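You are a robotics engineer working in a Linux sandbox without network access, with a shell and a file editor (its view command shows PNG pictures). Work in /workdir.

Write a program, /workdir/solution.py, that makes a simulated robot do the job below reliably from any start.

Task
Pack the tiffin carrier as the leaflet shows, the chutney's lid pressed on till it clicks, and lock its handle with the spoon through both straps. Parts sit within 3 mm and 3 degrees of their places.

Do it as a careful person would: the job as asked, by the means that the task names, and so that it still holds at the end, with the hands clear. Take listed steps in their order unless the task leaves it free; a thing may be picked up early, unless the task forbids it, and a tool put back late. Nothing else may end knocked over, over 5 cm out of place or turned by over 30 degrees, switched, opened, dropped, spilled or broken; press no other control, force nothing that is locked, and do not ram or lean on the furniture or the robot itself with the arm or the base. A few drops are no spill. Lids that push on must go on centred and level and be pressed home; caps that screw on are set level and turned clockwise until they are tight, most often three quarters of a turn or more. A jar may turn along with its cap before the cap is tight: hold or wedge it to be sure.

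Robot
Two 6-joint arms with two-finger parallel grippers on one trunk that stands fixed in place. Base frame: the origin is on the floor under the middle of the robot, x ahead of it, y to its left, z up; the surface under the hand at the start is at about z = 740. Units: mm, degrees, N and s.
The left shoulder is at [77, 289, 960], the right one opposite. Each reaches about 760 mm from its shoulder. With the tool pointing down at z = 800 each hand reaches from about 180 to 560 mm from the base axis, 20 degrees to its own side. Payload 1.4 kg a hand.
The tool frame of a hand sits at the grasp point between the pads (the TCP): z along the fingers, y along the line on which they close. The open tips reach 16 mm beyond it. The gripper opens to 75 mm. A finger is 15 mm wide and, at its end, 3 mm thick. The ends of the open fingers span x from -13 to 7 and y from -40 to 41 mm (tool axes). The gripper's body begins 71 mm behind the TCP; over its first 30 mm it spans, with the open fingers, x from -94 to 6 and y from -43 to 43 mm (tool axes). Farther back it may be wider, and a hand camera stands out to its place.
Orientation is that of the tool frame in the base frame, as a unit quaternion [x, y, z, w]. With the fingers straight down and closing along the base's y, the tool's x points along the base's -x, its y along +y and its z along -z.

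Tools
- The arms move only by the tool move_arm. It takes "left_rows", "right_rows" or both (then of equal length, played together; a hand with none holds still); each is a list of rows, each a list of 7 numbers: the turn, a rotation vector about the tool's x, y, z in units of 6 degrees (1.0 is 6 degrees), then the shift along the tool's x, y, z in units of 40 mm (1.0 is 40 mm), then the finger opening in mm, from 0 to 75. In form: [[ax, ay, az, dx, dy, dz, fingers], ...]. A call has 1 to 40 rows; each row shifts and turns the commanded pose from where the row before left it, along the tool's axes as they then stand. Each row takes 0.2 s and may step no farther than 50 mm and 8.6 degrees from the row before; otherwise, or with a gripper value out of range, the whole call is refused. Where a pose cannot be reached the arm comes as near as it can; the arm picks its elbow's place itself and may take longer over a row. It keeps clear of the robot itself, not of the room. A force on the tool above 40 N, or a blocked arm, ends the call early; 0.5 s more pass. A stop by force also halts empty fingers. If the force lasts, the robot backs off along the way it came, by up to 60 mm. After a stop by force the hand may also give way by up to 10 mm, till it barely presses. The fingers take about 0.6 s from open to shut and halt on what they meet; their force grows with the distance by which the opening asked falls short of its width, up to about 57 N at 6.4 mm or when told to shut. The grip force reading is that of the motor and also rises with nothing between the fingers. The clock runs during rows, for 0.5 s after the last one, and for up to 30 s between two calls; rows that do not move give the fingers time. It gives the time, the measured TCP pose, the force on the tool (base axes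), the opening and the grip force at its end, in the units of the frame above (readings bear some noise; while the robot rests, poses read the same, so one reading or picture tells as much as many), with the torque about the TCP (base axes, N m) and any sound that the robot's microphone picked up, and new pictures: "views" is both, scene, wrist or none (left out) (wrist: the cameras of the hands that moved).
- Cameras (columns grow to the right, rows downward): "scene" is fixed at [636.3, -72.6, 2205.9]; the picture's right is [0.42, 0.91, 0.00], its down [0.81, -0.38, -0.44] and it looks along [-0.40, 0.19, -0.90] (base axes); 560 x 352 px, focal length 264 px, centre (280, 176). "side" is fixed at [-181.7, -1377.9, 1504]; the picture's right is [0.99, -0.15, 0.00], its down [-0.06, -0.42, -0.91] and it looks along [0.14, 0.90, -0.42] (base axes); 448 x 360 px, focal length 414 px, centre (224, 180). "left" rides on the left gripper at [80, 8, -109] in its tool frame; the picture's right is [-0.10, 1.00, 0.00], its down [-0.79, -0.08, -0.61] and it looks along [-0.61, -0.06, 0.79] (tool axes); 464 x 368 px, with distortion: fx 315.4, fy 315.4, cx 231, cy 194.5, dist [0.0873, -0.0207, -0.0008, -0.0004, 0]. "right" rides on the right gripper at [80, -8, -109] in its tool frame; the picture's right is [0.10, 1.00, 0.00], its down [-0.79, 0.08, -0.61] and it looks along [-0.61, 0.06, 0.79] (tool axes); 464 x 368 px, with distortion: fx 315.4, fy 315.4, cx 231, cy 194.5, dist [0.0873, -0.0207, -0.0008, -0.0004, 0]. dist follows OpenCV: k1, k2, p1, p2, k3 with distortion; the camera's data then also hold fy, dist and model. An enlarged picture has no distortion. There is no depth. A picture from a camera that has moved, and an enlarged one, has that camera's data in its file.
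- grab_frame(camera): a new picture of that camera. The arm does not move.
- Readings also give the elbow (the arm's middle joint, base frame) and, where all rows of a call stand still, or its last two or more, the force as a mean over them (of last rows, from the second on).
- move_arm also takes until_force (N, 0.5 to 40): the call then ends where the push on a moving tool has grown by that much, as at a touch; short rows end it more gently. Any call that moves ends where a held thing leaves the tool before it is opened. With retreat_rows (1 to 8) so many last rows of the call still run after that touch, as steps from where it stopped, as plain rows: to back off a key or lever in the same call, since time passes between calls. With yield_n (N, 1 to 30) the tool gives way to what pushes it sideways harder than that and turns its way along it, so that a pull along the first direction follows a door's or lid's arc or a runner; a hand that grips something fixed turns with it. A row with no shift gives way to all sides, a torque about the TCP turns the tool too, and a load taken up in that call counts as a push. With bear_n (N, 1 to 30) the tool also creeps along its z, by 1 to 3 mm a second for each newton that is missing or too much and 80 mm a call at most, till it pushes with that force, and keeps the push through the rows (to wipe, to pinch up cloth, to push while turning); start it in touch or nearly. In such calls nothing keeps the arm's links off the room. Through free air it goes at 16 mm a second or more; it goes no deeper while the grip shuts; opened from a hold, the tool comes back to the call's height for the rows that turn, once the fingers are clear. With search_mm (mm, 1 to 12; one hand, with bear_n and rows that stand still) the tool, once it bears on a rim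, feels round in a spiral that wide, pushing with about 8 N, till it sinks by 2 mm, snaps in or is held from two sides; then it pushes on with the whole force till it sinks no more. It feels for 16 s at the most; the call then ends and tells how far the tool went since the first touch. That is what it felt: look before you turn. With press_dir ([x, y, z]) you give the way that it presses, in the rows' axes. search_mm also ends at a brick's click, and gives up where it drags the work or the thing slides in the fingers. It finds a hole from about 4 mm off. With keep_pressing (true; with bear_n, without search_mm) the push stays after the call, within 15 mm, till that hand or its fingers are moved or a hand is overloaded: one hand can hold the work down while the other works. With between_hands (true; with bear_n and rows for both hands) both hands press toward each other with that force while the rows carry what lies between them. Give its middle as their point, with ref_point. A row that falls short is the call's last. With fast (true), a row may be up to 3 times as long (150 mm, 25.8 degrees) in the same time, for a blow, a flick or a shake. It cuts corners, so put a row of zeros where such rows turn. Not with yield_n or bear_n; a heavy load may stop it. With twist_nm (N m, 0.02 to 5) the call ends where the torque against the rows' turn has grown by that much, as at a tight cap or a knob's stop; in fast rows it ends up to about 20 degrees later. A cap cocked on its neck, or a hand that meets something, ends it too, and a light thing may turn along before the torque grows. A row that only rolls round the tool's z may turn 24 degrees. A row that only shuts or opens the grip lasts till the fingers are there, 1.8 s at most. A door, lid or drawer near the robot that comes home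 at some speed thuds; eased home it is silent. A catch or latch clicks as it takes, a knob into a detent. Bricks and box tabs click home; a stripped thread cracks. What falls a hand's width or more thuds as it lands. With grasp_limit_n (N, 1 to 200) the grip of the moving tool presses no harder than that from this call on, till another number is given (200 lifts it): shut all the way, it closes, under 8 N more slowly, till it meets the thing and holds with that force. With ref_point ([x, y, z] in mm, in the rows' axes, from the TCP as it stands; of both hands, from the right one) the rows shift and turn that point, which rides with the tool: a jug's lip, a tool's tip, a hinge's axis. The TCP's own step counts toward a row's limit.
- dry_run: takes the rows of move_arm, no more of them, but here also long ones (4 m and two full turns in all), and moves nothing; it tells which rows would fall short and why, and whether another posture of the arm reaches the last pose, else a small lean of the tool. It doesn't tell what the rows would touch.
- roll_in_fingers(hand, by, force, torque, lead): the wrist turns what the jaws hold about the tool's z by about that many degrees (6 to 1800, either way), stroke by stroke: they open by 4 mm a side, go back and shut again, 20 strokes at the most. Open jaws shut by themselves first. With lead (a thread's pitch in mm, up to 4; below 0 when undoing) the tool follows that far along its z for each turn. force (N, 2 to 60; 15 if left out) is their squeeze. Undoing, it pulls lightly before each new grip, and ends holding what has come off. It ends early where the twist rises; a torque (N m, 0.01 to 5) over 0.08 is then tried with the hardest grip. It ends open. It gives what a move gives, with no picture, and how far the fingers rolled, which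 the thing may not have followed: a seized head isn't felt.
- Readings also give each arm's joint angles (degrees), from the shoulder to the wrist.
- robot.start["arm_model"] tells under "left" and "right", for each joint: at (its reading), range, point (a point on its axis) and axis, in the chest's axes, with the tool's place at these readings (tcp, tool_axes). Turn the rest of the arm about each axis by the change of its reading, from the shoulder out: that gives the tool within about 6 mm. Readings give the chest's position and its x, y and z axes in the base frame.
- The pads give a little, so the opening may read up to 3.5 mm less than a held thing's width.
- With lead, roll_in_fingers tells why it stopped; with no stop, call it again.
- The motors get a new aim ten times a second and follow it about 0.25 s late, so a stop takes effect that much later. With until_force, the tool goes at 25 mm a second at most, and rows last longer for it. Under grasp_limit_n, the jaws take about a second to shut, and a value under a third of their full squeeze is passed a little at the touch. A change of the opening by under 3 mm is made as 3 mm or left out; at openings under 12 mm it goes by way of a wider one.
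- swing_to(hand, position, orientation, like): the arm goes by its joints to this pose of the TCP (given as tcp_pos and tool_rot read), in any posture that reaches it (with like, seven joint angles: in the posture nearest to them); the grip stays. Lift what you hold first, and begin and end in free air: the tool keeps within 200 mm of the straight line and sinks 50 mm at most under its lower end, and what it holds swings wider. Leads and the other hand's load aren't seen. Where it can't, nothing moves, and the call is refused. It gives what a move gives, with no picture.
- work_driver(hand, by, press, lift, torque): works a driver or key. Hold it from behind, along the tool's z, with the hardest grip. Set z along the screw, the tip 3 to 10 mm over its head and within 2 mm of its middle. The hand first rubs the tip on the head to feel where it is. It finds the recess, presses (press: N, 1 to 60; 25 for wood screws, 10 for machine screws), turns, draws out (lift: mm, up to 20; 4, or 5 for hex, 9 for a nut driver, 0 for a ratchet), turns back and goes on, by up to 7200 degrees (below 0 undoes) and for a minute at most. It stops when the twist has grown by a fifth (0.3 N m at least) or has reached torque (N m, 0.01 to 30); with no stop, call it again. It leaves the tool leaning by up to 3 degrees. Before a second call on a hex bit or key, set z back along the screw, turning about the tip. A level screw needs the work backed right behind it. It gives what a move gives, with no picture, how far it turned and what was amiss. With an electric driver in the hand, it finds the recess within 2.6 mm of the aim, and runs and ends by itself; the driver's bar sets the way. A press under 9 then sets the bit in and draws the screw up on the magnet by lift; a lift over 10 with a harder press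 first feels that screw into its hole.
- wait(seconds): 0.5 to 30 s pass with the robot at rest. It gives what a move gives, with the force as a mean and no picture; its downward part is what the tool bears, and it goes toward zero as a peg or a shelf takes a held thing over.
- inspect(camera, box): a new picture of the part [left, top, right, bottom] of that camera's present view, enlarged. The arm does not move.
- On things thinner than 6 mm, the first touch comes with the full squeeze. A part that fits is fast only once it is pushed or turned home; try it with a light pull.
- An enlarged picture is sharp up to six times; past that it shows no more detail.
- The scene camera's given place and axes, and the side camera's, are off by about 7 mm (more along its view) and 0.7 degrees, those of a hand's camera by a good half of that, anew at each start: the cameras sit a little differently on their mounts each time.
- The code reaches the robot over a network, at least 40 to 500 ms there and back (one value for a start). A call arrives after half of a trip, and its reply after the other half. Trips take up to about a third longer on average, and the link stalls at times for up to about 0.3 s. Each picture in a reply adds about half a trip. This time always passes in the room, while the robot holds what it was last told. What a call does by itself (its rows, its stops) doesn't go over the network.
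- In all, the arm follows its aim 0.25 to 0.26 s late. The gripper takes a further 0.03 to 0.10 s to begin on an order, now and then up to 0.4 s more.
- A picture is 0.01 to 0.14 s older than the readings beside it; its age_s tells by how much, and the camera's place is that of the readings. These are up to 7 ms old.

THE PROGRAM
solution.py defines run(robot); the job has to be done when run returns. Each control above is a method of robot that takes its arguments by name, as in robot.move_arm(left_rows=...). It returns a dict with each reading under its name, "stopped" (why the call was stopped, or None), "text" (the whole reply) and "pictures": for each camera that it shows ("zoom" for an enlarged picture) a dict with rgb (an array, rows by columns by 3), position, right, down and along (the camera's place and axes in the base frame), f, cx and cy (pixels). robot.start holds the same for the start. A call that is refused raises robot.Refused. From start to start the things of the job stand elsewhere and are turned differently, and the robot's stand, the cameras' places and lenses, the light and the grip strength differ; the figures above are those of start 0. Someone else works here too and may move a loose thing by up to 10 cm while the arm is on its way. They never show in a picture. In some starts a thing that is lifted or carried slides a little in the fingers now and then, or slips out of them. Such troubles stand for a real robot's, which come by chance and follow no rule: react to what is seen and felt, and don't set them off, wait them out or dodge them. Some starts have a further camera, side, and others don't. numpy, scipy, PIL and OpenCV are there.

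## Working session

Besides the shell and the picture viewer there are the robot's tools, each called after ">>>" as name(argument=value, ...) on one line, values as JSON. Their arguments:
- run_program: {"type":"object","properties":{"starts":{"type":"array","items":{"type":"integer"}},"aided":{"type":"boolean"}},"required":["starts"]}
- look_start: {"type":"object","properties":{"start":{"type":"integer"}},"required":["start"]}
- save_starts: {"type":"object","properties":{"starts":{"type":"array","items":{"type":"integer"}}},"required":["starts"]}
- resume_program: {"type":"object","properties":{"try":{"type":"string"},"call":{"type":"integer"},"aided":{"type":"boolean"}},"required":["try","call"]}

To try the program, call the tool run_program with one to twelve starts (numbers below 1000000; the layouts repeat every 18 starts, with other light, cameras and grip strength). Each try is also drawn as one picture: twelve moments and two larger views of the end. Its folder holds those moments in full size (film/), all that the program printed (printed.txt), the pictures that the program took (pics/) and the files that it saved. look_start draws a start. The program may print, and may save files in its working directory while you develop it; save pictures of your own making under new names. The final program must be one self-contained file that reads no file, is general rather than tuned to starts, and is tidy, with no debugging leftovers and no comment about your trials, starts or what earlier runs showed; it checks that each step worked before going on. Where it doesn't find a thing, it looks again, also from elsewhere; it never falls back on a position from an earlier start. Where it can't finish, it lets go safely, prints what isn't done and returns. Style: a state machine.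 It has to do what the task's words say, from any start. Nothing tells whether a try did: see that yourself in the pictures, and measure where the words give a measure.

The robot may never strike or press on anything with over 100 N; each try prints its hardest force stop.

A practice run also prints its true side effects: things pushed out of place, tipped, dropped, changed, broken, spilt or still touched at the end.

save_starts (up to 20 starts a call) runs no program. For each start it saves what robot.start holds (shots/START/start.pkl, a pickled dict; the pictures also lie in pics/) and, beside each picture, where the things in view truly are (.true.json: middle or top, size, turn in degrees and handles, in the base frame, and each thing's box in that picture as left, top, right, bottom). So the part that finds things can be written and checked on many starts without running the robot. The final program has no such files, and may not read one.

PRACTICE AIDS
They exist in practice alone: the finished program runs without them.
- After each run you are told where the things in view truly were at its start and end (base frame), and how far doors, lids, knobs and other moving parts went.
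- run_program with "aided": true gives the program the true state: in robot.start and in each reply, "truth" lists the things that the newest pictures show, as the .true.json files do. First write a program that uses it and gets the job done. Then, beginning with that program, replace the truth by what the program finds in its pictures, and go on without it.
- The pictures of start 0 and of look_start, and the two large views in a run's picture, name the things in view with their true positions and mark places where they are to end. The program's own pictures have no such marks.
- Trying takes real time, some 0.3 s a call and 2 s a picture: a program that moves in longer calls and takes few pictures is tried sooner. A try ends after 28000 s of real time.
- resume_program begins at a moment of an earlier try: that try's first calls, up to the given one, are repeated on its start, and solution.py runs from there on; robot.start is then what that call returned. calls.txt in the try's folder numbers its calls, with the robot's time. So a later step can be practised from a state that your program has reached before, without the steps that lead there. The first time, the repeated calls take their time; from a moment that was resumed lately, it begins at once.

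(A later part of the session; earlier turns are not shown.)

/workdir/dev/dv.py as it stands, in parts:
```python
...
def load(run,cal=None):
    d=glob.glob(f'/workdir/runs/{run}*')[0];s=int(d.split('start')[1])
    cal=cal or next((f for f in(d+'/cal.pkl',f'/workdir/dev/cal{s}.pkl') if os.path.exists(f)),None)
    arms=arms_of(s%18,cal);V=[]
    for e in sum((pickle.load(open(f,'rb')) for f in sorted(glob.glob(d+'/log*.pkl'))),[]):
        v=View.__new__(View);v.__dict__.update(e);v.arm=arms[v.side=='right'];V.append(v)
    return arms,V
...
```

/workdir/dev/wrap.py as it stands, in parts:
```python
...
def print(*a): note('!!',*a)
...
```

```bash
cd /workdir; ls -d runs/04[89]* runs/05[02]*; for d in runs/048_start0 runs/049_start0 runs/050_start0; do echo $d; head -12 $d/grip.txt | cut -c1-150; done; ls dev/x*.py; cd dev; cat gq5.py; python3 gq5.py 052 | cut -c1-200
```

```text
runs/048_start63
runs/049_start63
runs/050_start0
runs/050_start1
runs/050_start2
runs/050_start4
runs/050_start5
runs/050_start9
runs/052_start0
runs/052_start1
runs/052_start2
runs/052_start4
runs/052_start5
runs/052_start9
runs/048_start0
runs/049_start0
runs/050_start0
# step 200
36: 36.5/0.5 34.6/2.2 35.8/1.2! 36.0/1.1! 36.2/1.0! 34.6/2.0! 35.8/1.8 36.0/1.8! 36.2/0.5 34.6/2.5! 35.6/1.4! 35.8/1.2!
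35: 35.3/2.0 34.4/2.6! 32.8/4.0! 34.2/2.4 33.8/2.7! 34.2/2.2 34.6/2.1! 34.0/2.4 33.7/3.4! 34.2/2.2! 33.7/2.8! 34.2/2.7!
34: 33.7/0.2! 33.8/1.3! 34.0/0.6! 32.9/2.2! 34.2/1.6 32.6/2.3! 33.8/1.0! 34.0/1.4! 32.8/2.4! 33.8/1.2! 34.0/1.4! 32.8/2.3!
33: 32.2/2.4! 32.6/2.3! 32.0/3.0! 32.8/0.0! 32.9/1.1! 33.1/1.7 31.9/2.7! 33.1/1.6 32.0/2.0! 33.3/1.5 31.9/2.4! 33.1/1.2
32: 31.0/3.9 31.5/3.0! 31.1/3.5! 31.0/3.0! 32.0/1.6 32.2/1.5 31.3/2.0! 30.8/2.8! 32.0/1.3! 32.2/1.4 31.0/2.6! 32.2/1.5
31: 27.9/5.2! 31.1/1.2! 29.9/3.0! 31.1/1.2 30.1/2.5! 31.1/1.3 29.7/2.8! 31.0/1.6! 31.1/1.2 29.9/2.7! 31.1/1.4 29.7/3.1!
30: 29.3/3.7! 29.3/3.3! 29.3/3.2! 29.7/2.1! 29.3/3.1! 29.3/3.6! 29.3/3.1! 29.2/3.2! 30.1/0.1! 29.0/2.9! 30.2/1.7 29.0/3.3!
# step 20
36: 34.4/3.7! 35.3/2.9! 36.2/2.3 35.8/2.3! 36.2/2.1 35.6/3.0! 35.5/2.2! 36.0/2.2! 35.5/2.4! 36.0/2.2! 35.6/2.7! 36.2/1.8!
35: 35.5/2.1 35.5/2.4 35.3/2.1 35.5/2.0 35.3/2.5 33.7/4.1! 34.6/3.0! 34.7/2.9! 35.3/2.5 35.5/2.5 34.4/2.7! 34.7/2.6!
34: 34.6/3.0 34.0/3.6! 33.5/3.8! 33.8/1.3 34.2/0.7 32.8/2.1! 34.0/1.2! 32.6/5.2! 33.8/0.8! 34.0/1.3! 34.0/1.1 32.2/2.8
dev/x1.py
dev/x2.py
dev/x3.py
import glob,re,numpy as np,sys
np.set_printoptions(linewidth=220,precision=1,suppress=True)
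for d in sorted(glob.glob('/workdir/runs/%s_*'%sys.argv[1])):
    for blk in open(d+'/grip.txt').read().split('# ')[1:]:
        L=blk.strip().split('\n')
        v=np.array([re.findall(r'([\d.]+)/([\d.]+)',l) for l in L[1:]],float)
        w0=v[:,0,0]+v[:,0,1]/.9
        print(d[-1],L[0],len(v),'pos w',np.percentile(v[:,0,0],[0,50,100]),'F',np.percentile(v[:,0,1],[0,50,100]),'| end w',np.percentile(v[:,-1,0],[0,10,50,100]),'Fmax',v[:,1:,1].max(),'w0',w0[:len(w0)//5*5].reshape(5,-1).mean(1),'!',blk.count('!'))
0 (42, 39, 36) 9 pos w [35.5 36.  37.3] F [0.  0.4 1.1] | end w [ 0.  24.3 35.6 36.2] Fmax 5.3 w0 [36.8 36.9 36.8 37.3 37.4] ! 0
0 (42, 39, 36) 45 pos w [34.7 35.8 37.1] F [0.  0.7 3.7] | end w [30.4 31.3 34.7 36.2] Fmax 8.1 w0 [38.6 36.9 36.8 36.9 36.5] ! 12
0 (42, 39, 36) 45 pos w [34.4 34.4 36.4] F [0.3 2.2 4.2] | end w [34.4 34.4 34.4 36.4] Fmax 4.6 w0 [37.4 37.  36.8 37.  36.9] ! 21
0 (42, 39, 36) 45 pos w [35.6 36.2 37.3] F [0.  0.1 8.2] | end w [29.7 31.2 33.5 36.2] Fmax 20.6 w0 [38.  36.9 36.5 36.1 36. ] ! 1
1 (43, 35.5) 45 pos w [34.1 35.6 35.6] F [0.6 1.5 3.4] | end w [34.1 34.1 35.6 35.6] Fmax 3.4 w0 [37.2 37.1 37.1 37.2 36.9] ! 31
1 (43, 35.5) 45 pos w [33.8 33.8 36.6] F [0.4 2.3 3.3] | end w [32.5 33.8 33.8 36. ] Fmax 4.0 w0 [38.7 36.8 36.3 36.4 36.4] ! 15
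1 (43, 35.5) 45 pos w [33.8 33.8 36. ] F [0.8 2.3 2.9] | end w [33.8 33.8 33.8 35.6] Fmax 3.1 w0 [36.5 36.4 36.6 36.3 36.5] ! 17
1 (43, 35.5) 45 pos w [33.8 35.3 36. ] F [0.2 1.7 3.5] | end w [33.8 33.8 35.3 36. ] Fmax 4.2 w0 [37.5 36.9 36.8 36.8 36.9] ! 34
2 (40, 36.5) 45 pos w [35.  36.5 37.6] F [0.  0.1 2.4] | end w [30.  31.7 33.8 36.5] Fmax 9.4 w0 [37.5 36.9 36.7 36.7 36.6] ! 2
2 (40, 36.5) 45 pos w [35.3 36.5 36.9] F [0.  0.2 3. ] | end w [29.3 31.  33.1 36.5] Fmax 7.1 w0 [38.2 36.9 37.  36.7 36.8] ! 9
2 (40, 36.5) 45 pos w [35.3 36.5 36.9] F [0.  0.3 2.6] | end w [28.9 31.3 33.1 36.5] Fmax 11.6 w0 [37.5 37.2 37.  36.8 36.9] ! 1
4 (42, 39, 36) 45 pos w [35.3 35.7 36. ] F [1.5 2.2 2.6] | end w [35.3 35.3 35.7 36. ] Fmax 3.0 w0 [38.2 38.3 38.1 37.9 38. ] ! 45
4 (42, 39, 36) 45 pos w [34.6 36.  36.4] F [0.  0.1 2.7] | end w [29.  30.1 32.9 36. ] Fmax 5.4 w0 [37.1 36.1 36.1 36.1 36.1] ! 6
4 (42, 39, 36) 45 pos w [34.3 36.  37.1] F [0.  1.8 3.3] | end w [31.1 33.2 36.  36. ] Fmax 5.4 w0 [38.  38.3 38.3 37.  36.7] ! 24
4 (42, 39, 36) 45 pos w [34.3 36.  36.8] F [0.  1.3 2.8] | end w [30.4 30.9 35.  36.4] Fmax 5.9 w0 [38.2 37.6 37.7 36.4 36.3] ! 22
5 (43, 35.5) 45 pos w [35.2 35.7 36.4] F [0.  0.9 1.8] | end w [30.3 33.6 35.5 36. ] Fmax 21.8 w0 [36.5 36.6 36.6 36.7 36.8] ! 3
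5 (43, 35.5) 45 pos w [34.  35.4 35.9] F [0.  1.7 3.4] | end w [28.2 30.9 34.  35.9] Fmax 6.4 w0 [37.7 37.8 37.  35.9 35.5] ! 21
5 (43, 35.5) 45 pos w [34.2 35.5 35.9] F [0.  0.1 3.5] | end w [25.5 28.1 29.5 35.7] Fmax 6.6 w0 [37.1 35.6 35.6 35.5 35.6] ! 7
5 (43, 35.5) 45 pos w [34.9 35.5 36.4] F [0.  0.1 3.4] | end w [27.4 30.8 32.7 35.9] Fmax 7.9 w0 [37.3 35.9 35.6 35.9 35.6] ! 4
9 (40, 36.5) 45 pos w [35.  36.3 37. ] F [0.  0.1 2.2] | end w [29.2 33.  34.  36.6] Fmax 6.4 w0 [37.7 37.6 36.6 36.6 36.6] ! 14
9 (40, 36.5) 45 pos w [35.  36.3 37.5] F [0.  1.1 2.3] | end w [32.2 34.8 35.2 37. ] Fmax 3.6 w0 [37.2 37.3 37.2 37.4 37.5] ! 10
9 (40, 36.5) 45 pos w [35.2 36.6 37. ] F [0.  0.1 2. ] | end w [27.8 28.5 29.9 36.6] Fmax 15.5 w0 [37.4 36.7 36.3 36.6 36.6] ! 7head: cannot open 'runs/048_start0/grip.txt' for reading: No such file or directory
head: cannot open 'runs/049_start0/grip.txt' for reading: No such file or directory
```

```bash
cd /workdir/dev; cat > gq8.py <<'E'
import pickle,sys,glob
C=pickle.load(open(glob.glob('/workdir/runs/%s*'%sys.argv[1])[0]+'/calls.pkl','rb'))
for i in range(int(sys.argv[2]),int(sys.argv[3])):
    n,k,o=C[i]
    if 'grasp_limit_n' in k:
        s='left' if 'left_rows' in k else 'right'
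        print(i+1,k[s+'_rows'][-1][-1],k['grasp_limit_n'],'dt %.2f'%(o['time']-C[i-1][2]['time']),o[s+'_gripper_width'],o[s+'_finger_force'],(o['stopped'] or '')[:18],o[s+'_force'])
E
python3 gq8.py 056_start97 178 200; python3 gq8.py 056_start97 223 240;python3 gq8.py 056_start97 355 372; python3 gq8.py 056_start100 213 235; grep -E 'F[0-9]+ paddu' ../runs/056_start97/trace.txt | awk '$1==181||$1==226||$1==358||$1==310' | cut -c1-70;  grep -E 'F[0-9]+ paddu' ../runs/056_start100/trace.txt | awk '$1>213&&$1<220' | cut -c1-70
```

```text
179 51.0 200 dt 4.00 50.8 0.1  [-0.8, -1.5, -1.8]
187 42.0 200 dt 1.80 41.8 0.0  [-2.4, 0.7, -0.9]
188 39.0 200 dt 1.80 38.9 0.4  [-1.0, 0.5, 0.2]
189 36.0 200 dt 2.40 36.4 0.1  [0.1, 0.5, -1.1]
190 40.0 200 dt 1.80 39.6 0.1  [-1.0, 1.1, -0.2]
191 37.0 200 dt 1.90 36.4 0.1  [-0.9, 0.1, -0.5]
192 34.0 200 dt 1.80 32.4 4.1  [0.0, 1.7, 0.6]
193 0.0 1 dt 1.80 32.4 4.2  [-0.2, 0.8, 0.0]
224 51.0 200 dt 4.70 51.1 0.0  [0.1, -0.1, -0.7]
235 42.0 200 dt 1.80 42.1 0.0  [-1.9, 3.3, -1.1]
236 39.0 200 dt 1.70 38.9 0.0  [-2.1, 3.4, -0.2]
237 36.0 200 dt 1.70 34.6 3.5 stopped in row 3 ( [-0.1, 0.0, 0.0]
238 36.0 200 dt 1.80 34.6 3.4  [0.3, -1.1, -0.3]
239 0.0 1 dt 1.80 34.6 3.4  [0.8, -0.6, 0.6]
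356 51.0 200 dt 5.40 51.1 0.0  [-0.1, 0.8, -1.8]
363 42.0 200 dt 1.80 42.1 0.1  [-0.4, 0.3, -0.8]
364 39.0 200 dt 1.70 38.9 0.7  [-1.5, 0.0, -0.5]
365 36.0 200 dt 1.90 34.6 4.4  [-0.9, 0.4, 0.0]
366 0.0 1 dt 1.80 34.6 4.5  [-0.1, -1.7, -0.5]
214 51.0 200 dt 4.60 51.0 0.1  [-0.1, 0.4, -0.3]
225 42.0 200 dt 1.80 42.0 0.0  [-4.1, 3.5, -0.8]
226 39.0 200 dt 1.90 39.1 0.2  [-4.0, 3.9, -1.1]
227 36.0 200 dt 1.90 35.7 0.3  [0.6, 0.0, -0.3]
228 40.0 200 dt 1.80 39.7 0.1  [4.7, -4.6, -0.9]
229 37.0 200 dt 1.80 36.8 0.9  [1.1, -0.6, -0.7]
230 34.0 200 dt 1.90 34.5 0.8  [5.5, -5.3, -0.7]
231 38.0 200 dt 1.80 38.6 0.1  [-2.1, 1.5, -0.7]
232 35.0 200 dt 1.80 35.4 0.2  [1.0, -0.8, -0.9]
233 32.0 200 dt 1.30 31.3 2.4 stopped in row 4 ( [-1.6, 1.0, -0.5]
234 32.0 200 dt 1.80 31.3 1.8  [0.3, 0.3, -0.3]
235 0.0 1 dt 1.90 31.3 2.2  [0.5, -0.3, 0.6]
181 F17 paddu [63] [314.5 42.4 744.6] d [1.3 -0.4 0.3 0 0 -0.] sup 1.0
226 F27 paddu [71] [331 -87.4 744.8] d [0.5 0.6 -0.2 0 0 0.] sup 1.00 
310 F47 paddu [83] [233.2 -1.7 745.4] d [1.8 -0.9 0.4 0 0 -0.] sup 1.0
358 F59 paddu [91] [236.1 -96.8 745.2] d [0 1.2 -0.1 0 0 0.] sup 1.00 
217 F21 paddu [67] [363.3 -13.5 744.2] d [-1.1 0 0.4 0 0 -0.] sup 1.00
```

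```bash
cd /workdir && ls dev | head -100 && cat src/j_hands.py && grep -n "SoftGrip" -A28 src/i_plan.py | sed -n 1,90p
```

```text
a1.py
a2.py
a3.py
a4.py
acc.py
acc046.txt
b.sh
base0.py
build.py
cal0.pkl
cal12.pkl
cal4.pkl
cfg.json
cq.py
dv.py
e1.py
e10.py
e11.py
e12.py
e2.py
e3.py
e4.py
e5.py
e6.py
e7.py
e8.py
e9.py
e_1.py
e_2.py
e_3.py
e_4.py
e_5.py
ed.py
fr.pkl
fr.py
fr2.pkl
fr2.py
fr3.py
fr4.py
gq.py
gq2.py
gq3.py
gq4.py
gq5.py
gq6.py
gq7.py
gq8.py
jq.py
lay.py
leafA.png
leafAs.png
leafB.png
leafBs.png
leafR.png
lib.py
lib039.py
m1.png
m1.py
m2.png
mont.py
nq.py
o1.txt
o2.txt
p1.py
p2.py
pq.py
rect.py
rep.py
scene0.pkl
scene0.png
scene11.pkl
scene13.pkl
scene17.pkl
scene3.pkl
scene4.pkl
scene7.pkl
scene8.pkl
sec.py
sf.py
sfm.py
side0.png
slack0.pkl
slack12.pkl
slack4.pkl
slips.py
sq.py
src039
src041
src044
src045
src046
src051
src056
st.py
stitch.py
t1.py
t10.py
t11.py
t12.py
t13.py
# ----------------------------------------------------------------------------------------------
# Taking things up and putting them down, by the sight of the hand that does it
# ----------------------------------------------------------------------------------------------

class Lost(Setback):
    """A thing is not where it was."""

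    def __init__(self, thing):
        super().__init__("the %s is not where it was" % thing.shape.name)
        self.thing = thing


def grazing(eye, point):
    """Whether an eye is too low over a point to tell how far away it is."""
    return unit(eye - point)[2] < 0.56


def refit(room, thing, views, spread, axes=None, original=None, scales=(1, 3)):
    """Measures a thing's pose anew, close to where it is thought to be and then in a wider range. False if it
    is hidden. Food may lie askew, but only its middle counts."""
    shape, others, fits = thing.shape, [other for other in room.things + room.loads() if other not in (thing, original)], []
    for scale in scales:
        askew = np.repeat([0, 8 * (shape.soft and scale > 1)], 3)
        fits.append(Fit(shape, thing.pose, views, scale * np.array(spread) + askew, others, axes))
        if fits[0].seen < 0.11:
            return False
        if fits[-1].support > 0.85:
            break
    fit = fits[np.argmax([fit.support * (fit.seen >= 0.11) - 0.05 * scale for fit, scale in zip(fits, scales)])]
    if fit.support < 0.55:
        raise Lost(thing)
    fitted = shift(*transform(fit.pose, shape.middle) - thing.middle) @ thing.pose if shape.soft else fit.pose
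    eye = views[0].pose[:3, 3]
    unsure = unit(eye - thing.middle) * (len(views) == 1 and not spread[3] and grazing(eye, thing.middle))
    thing.pose = shift(*unsure * (unsure @ (thing.pose - fitted)[:3, 3])) @ fitted
    return True


def enter(room, arm, way):
    """Brings the hand through free air to the first of some poses and then along the others."""
    room.travel(arm, arm.joints_for(way[0]))
    arm.way_back = way[:1]
    for tool in way[1:]:
        arm.glide(tool)
        arm.way_back.append(tool)


def leave(arm):
    """Takes the hand back into free air by the way it came."""
    if arm.way_back:
        arm.creep(arm.way_back.pop(), 30, 2.5, tries=1)
    while arm.way_back:
        arm.glide(arm.way_back.pop(), step=10)


def seize(room, move):
    """Closes a hand on a thing, looking at it twice on the way."""
    arm, thing, grip = move.arm, move.thing, move.grip
    *way, tool = move.to_thing
    arm.fingers(move.opening)
    enter(room, arm, way)
    planned, back = thing.pose, unit((way[-1] - tool)[:3, 3])
    for distance in (30, 0):
        refit(room, thing, [arm.look_at(thing.skin)], [2.5, 2.5, 0.7, 0, 0, 0 if thing.shape in ROUND else 1.5])
        change = thing.pose @ inverse(planned)
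        if length((change @ tool - tool)[:3, 3]) > 7:
            raise Setback("the %s has moved" % thing.shape.name)
        arm.way_back[-1], goal = change @ way[-1], change @ tool
        if not arm.creep(shift(*distance * back) @ goal, 16 + distance, 1.0, tries=4):
            raise Lost(thing)
    arm.settle(goal, 1.1, tries=5)
    for opening in grip.steps:
        arm.fingers(min(move.opening, opening))
        if arm.reply[arm.side + "_finger_force"] > 1.0 and arm.width < grip.width:
            break
    arm.fingers(grip.hold, grip.force)
    if not grip.holds(arm):
        arm.fingers(move.opening)
        raise Lost(thing)
    arm.held, arm.grip = thing, grip
    arm.grasp = shift(*(inverse(arm.pose) @ goal)[:3, 3] * [1, 0, 1]) @ inverse(move.grasp)
    room.things.remove(thing)


def refit_load(room, arm, views, spread, scales=(1, 3)):
    """Measures how the held thing lies between the pads, along which it may slide and turn."""
    shape = arm.held.shape
    squeezed = [[middle, (radii[0], arm.width / 2 + 0.4, radii[2])] for middle, radii in shape.balls]
    thing = Thing(Shape(shape.name, balls=squeezed, soft=True) if shape.soft else shape, arm.pose @ arm.grasp)
    refit(room, thing, views, spread, arm.pose, arm.held, scales)
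    arm.grasp = inverse(arm.pose) @ thing.pose


def look_in_hand(room, arm, scales):
    view = arm.look_at(transform(arm.pose @ arm.grasp, arm.held.shape.skin))
    refit_load(room, arm, [view], arm.grip.slack, scales)


def hand_for(arm, place, planned):
    """The hand's pose that puts the held thing at a place, turned as planned as far as it may be."""
    shape, as_planned = arm.held.shape, planned @ arm.grasp
    if shape.soft:
        return shift(*transform(place, shape.middle) - transform(as_planned, shape.middle)) @ planned
    alike = turned_like(place, as_planned)
    if shape not in ROUND:
        alike = place @ upright(np.zeros(3), 180.0 * (place[:3, 0] @ as_planned[:3, 0] < 0))
    return alike @ inverse(arm.grasp)
27:class SoftGrip(Grip):
28-    """Food is held as deep as the floor lets it, so that it may slide a little. The fingers pass a low
29-    force limit by some newtons as they meet it, so they first close in by steps, until they feel it."""
30-
31-    def __init__(self, shape, deepest, openings, steps, force, rolls, roll_cost):
32-        spots = [((z - 16) / 3.3, z) for z in np.linspace(deepest, 11, 9)]
33-        super().__init__(shape.middle, spots, 2 * shape.radius, openings, AS_BALL, force, rolls=rolls, roll_cost=roll_cost, floor=-0.4)
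34-        kept = np.unique(self.grasps[:, :3, :3], axis=0, return_index=True)[1]
35-        self.grasps, self.costs, self.steps = self.grasps[kept], self.costs[kept], steps
36-
37-
38-BY_WALL, ACROSS, AS_BALL = (1.2, 0.3, 1.2, 0.5, 1, 0), (1, 0.2, 1, 0.5, 1.5, 0), (1.2, 0, 1.2, 0, 0, 0)
39-GRIPS = {
40-    TIN: Grip((0, 58.6, 39), [(-3.6, 7)], 2.8, (24, 0, 13), BY_WALL, headings=(0, 180)),
41-    LID: Grip((0, 58.6, 13.5), [(-1.6, 12)], 2.8, (24, 0, 13), BY_WALL, headings=(0, 180)),
42:    PADDU: SoftGrip(PADDU, 6.5, (51, 0, 42), (42, 39, 36, 40, 37, 34, 38, 35, 32), 1, np.arange(-15, 16, 5), roll_cost=1),
43:    IDLI: SoftGrip(IDLI, 7.5, (56, 0, 48), (49,), 2, np.arange(-8, 9, 4), roll_cost=6),
44:    LADDU: SoftGrip(LADDU, 7, (46, 0, 37), (37,), 2, np.arange(-10, 11, 5), roll_cost=16),
45-    CUP: Grip((0, 0, 20), [(-3.2, 8)], 44, (58, 34, 51), ACROSS, force=15),
46-    CAP: Grip((0, 0, 8), [(-0.2, 12.5)], 48, (62, 38, 55), ACROSS, force=12),
47-    HANDLE: Grip((0, 0, 38), [(-4, 6)], 18, (40, 8, 32), (1, 0.3, 1, 1.5, 1, 0.4), rolls=np.arange(-60, 61, 10), roll_cost=0.15),
48-    SPOON: Grip((100.5, 0, 2), [(-2.5, 9), (-2, 11)], 28, (44, 18, 38), (1, 0.3, 1, 2, 2, 2),
49-                headings=(0, 180), rolls=(-4, 0, 4), roll_cost=25, floor=-12),
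50-}
51-# A spoon that lies too far off to be taken by its bowl is first brought nearer by its shaft.
52-RELAY_GRIPS = {**GRIPS, SPOON: Grip((28, 0, 1.5), [(-2, 12)], 8, (20, 0, 18), (1, 0.3, 1, 6, 2, 1), force=15,
53-                                    headings=(0, 180), rolls=np.arange(-40, 41, 4), roll_cost=0.5, floor=-13)}
54-SPOON_RESTS = 3.5  # height of the shaft of a spoon that lies on the table
55-SPOON_FALLS = 5.5  # how much higher it is let go
56-NO_WAY = -99.0
57-MOST_BRUSH = 1.8   # how far a finger may push a loose thing aside, where there is no better way
58-
59-
60-class Move(NamedTuple):
61-    """A thing's way to a place. The hand's poses lead from free air to the thing and to the place."""
62-    arm: Arm
63-    thing: Thing
64-    grip: Grip
65-    opening: float
66-    grasp: np.ndarray
67-    to_thing: list
68-    to_place: list
69-    merit: float
70-
71-
72-def turned(shape, at, step):
```

```bash
cd /workdir && cat dev/x3.py && grep -n "def fingers" -A28 src/c_arm.py && cat dev/gq6.py && cat dev/b.sh
```

```text
def run(robot):
    p=Packer(robot);QUIET[0]=1;p.survey();QUIET[0]=0
    f=open('grip.txt','w')
    s=next(i for i,s in enumerate((0,1,2,4,5,9)) if pickle.load(open(f'/workdir/shots/{s}/start.pkl','rb'))['left_tcp_pos']==robot.start['left_tcp_pos'])
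    steps=[(42,39,36),(43,35.5),(40,36.5)][s%3]
    old=Arm.fingers
    def go(arm,op,lim):
        n=len(CALLS);old(arm,op,lim)
        return '%.1f/%.1f%s'%(arm.width,arm.reply[arm.side+'_finger_force'],'!'*(len(CALLS)-n-1))
    def fingers(arm,op,lim=200):
        if (op,lim)!=(0,1): return old(arm,op,lim)
        f.write('# %s\n'%(steps,))
        for k in range(45):
            out=[go(arm,t,200) for t in steps][-1:]+[go(arm,0,1)]
            o=robot.move_arm(**{arm.side+'_rows':[[0,0,0,0,0,.002*(-1)**i,0] for i in range(10)]});arm.read(o)
            f.write(' '.join(out)+' %.1f/%.1f%s\n'%(arm.width,o[arm.side+'_finger_force'],'!'*bool(o['stopped'])));f.flush()
            if arm.width<20: break
        arm.doubt[:6,:6]+=np.diag(AIM_DOUBT**2);raise Setback('done')
    Arm.fingers=fingers
    for t in [t for t in p.room.things if t.shape is PADDU]:
        g=GRIPS[t.shape];tools=turned(t.shape,t.pose,20)@g.grasps[:,None]
        _,way,arm=p.planner.way_for_either(tools,g.costs[:,None],g.approach,LIFT,t)
        if not way: continue
        with suppress(Setback): seize(p.room,Move(arm,t,g,g.approach,inverse(t.pose)@way[-1],way,way,0))
        arm.fingers(g.approach)
        with suppress(Setback): leave(arm);p.room.park()
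272:    def fingers(self, opening, force=200):
273-        """Moves the fingers, with the joints' springs let down so that friction holds the arm still."""
274-        self.opening = float(np.clip(opening, 0, 75))
275-        for _ in range(3):
276-            rest = self.q + self.load / 2 * self.sag(self.q)
277-            with suppress(Setback):
278-                self.send(in_rows(self.chain, np.array([self.aim] + 5 * [rest])), grasp_limit_n=force)
279-                break
280-        self.load = self.doubt[12] = self.doubt[:, 12] = 0.0
281-        self.doubt[12, 12] = 1.0
282-
283-    # Camera
284-
285-    def look(self):
286-        return View(self, self.robot.grab_frame(camera=self.side)["pictures"][self.side])
287-
288-    def look_at(self, points):
289-        """An enlarged picture of some points, with at most four pixels to the millimetre."""
290-        first, size = self.first_view, np.array(self.first_view.rgb.shape[1::-1])
291-        local = transform(inverse(self.pose @ self.mount), points)
292-        pixels = np.clip(first.project(transform(first.pose, local)), 0, size)
293-        share = max(((np.ptp(pixels, axis=0) + 44) / size).max(), first.focal / (4 * length(local).mean()))
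294-        half = size * np.clip(share, 0.18, 1) / 2
295-        middle = np.clip((pixels.min(0) + pixels.max(0)) / 2, half, size - half)
296-        box = np.rint([*(middle - half), *(middle + half)]).astype(int).tolist()
297-        return View(self, self.robot.inspect(camera=self.side, box=box)["pictures"]["zoom"])
298-
299-
300-def joint_path(postures, step):
import glob,re,numpy as np,sys
V=[]
for d in sorted(glob.glob('/workdir/runs/%s_*'%sys.argv[1])):
    for blk in open(d+'/grip.txt').read().split('# ')[1:]:
        L=blk.strip().split('\n')
        V.append(np.array([re.findall(r'([\d.]+)/([\d.]+)',l) for l in L[1:]],float))
v=np.vstack(V)
for lo,hi in zip([0,.15,.25,.35,.45,.65,.85,1.25,2],[.15,.25,.35,.45,.65,.85,1.25,2,99]):
    m=(v[:,0,1]>=lo)&(v[:,0,1]<hi);d=v[m,0,0]-v[m,2,0]
    print(lo,m.sum(),(d>.7).sum(),v[m][d>.7].reshape(-1,6)[:4].tolist() if lo>.4 else '')
#!/bin/bash
cd /workdir; [ -n "$1" ] && echo "$1" > dev/cfg.json; python3 dev/build.py dev/util.py dev/e9.py dev/wrap.py && python3 -m py_compile solution.py
```

```bash
cd /workdir && sed -n 1,26p src/i_plan.py; cat dev/gq5.py; cat dev/gq7.py; ls runs | grep -E '^05[0-6]' | tr '\n' ' '
```

```text
# ----------------------------------------------------------------------------------------------
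# Planning how a thing is taken up and put down
# ----------------------------------------------------------------------------------------------

class Grip:
    """The ways in which a shape can be held: the hand's poses on it, each with a cost.

    The point of the thing lies between the pads at one of some spots, the deeper the better: x and z in the
    hand's axes. The openings are those on the way in, while holding and on the way out. slack is how far
    the thing may lie off its pose in the hand's axes. The fingers stay above the floor."""
    steps = ()

    def __init__(self, point, spots, width, openings, slack, force=200, headings=(0,), rolls=(0,), roll_cost=1.0, floor=0.5):
        self.approach, self.hold, self.release = openings
        self.point, self.width, self.force, self.slack = point, width, force, slack
        *angles, rank = grid(headings, np.arange(-25, 46, 5), rolls, range(len(spots))).T
        x, z = np.transpose(spots)[:, rank.astype(int)]
        grasps = pose(hand_rotation(*angles), point) @ pose(at=-np.c_[x, 0 * x, z])
        costs = ((angles[1] - 10) / 45) ** 2 + roll_cost * (angles[2] / 20) ** 2 + 0.6 * (z - z.min())
        free = transform(grasps, finger_corners(self.approach).reshape(-1, 3))[..., 2].min(1) > floor
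        self.grasps, self.costs = grasps[free], costs[free]

    def holds(self, arm):
        return 0.7 * self.hold + 0.3 * self.width < arm.width < self.width + 2.5


import glob,re,numpy as np,sys
np.set_printoptions(linewidth=220,precision=1,suppress=True)
for d in sorted(glob.glob('/workdir/runs/%s_*'%sys.argv[1])):
    for blk in open(d+'/grip.txt').read().split('# ')[1:]:
        L=blk.strip().split('\n')
        v=np.array([re.findall(r'([\d.]+)/([\d.]+)',l) for l in L[1:]],float)
        w0=v[:,0,0]+v[:,0,1]/.9
        print(d[-1],L[0],len(v),'pos w',np.percentile(v[:,0,0],[0,50,100]),'F',np.percentile(v[:,0,1],[0,50,100]),'| end w',np.percentile(v[:,-1,0],[0,10,50,100]),'Fmax',v[:,1:,1].max(),'w0',w0[:len(w0)//5*5].reshape(5,-1).mean(1),'!',blk.count('!'))
import glob,re,sys
for r in sys.argv[1:]:
  for d in sorted(glob.glob('/workdir/runs/%s*'%r)):
    cur=None
    for l in open(d+'/trace.txt'):
        w=l.split()
        if ' == MOVE' in l or ' == NUDGE' in l:
            if cur: print(cur)
            cur='%s %s %s %s:'%(d.split('start')[1],w[0],w[2][0],w[6]) if 'paddu' in l else None
        elif cur and w[1]=='fingers' and not w[3].startswith(('(75','(51')): cur+=' %s>%s/%s'%(w[3].strip('(,)'),w[-2],w[-1])
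        elif cur and 'move_arm stopped' in l: cur+=' !'
```

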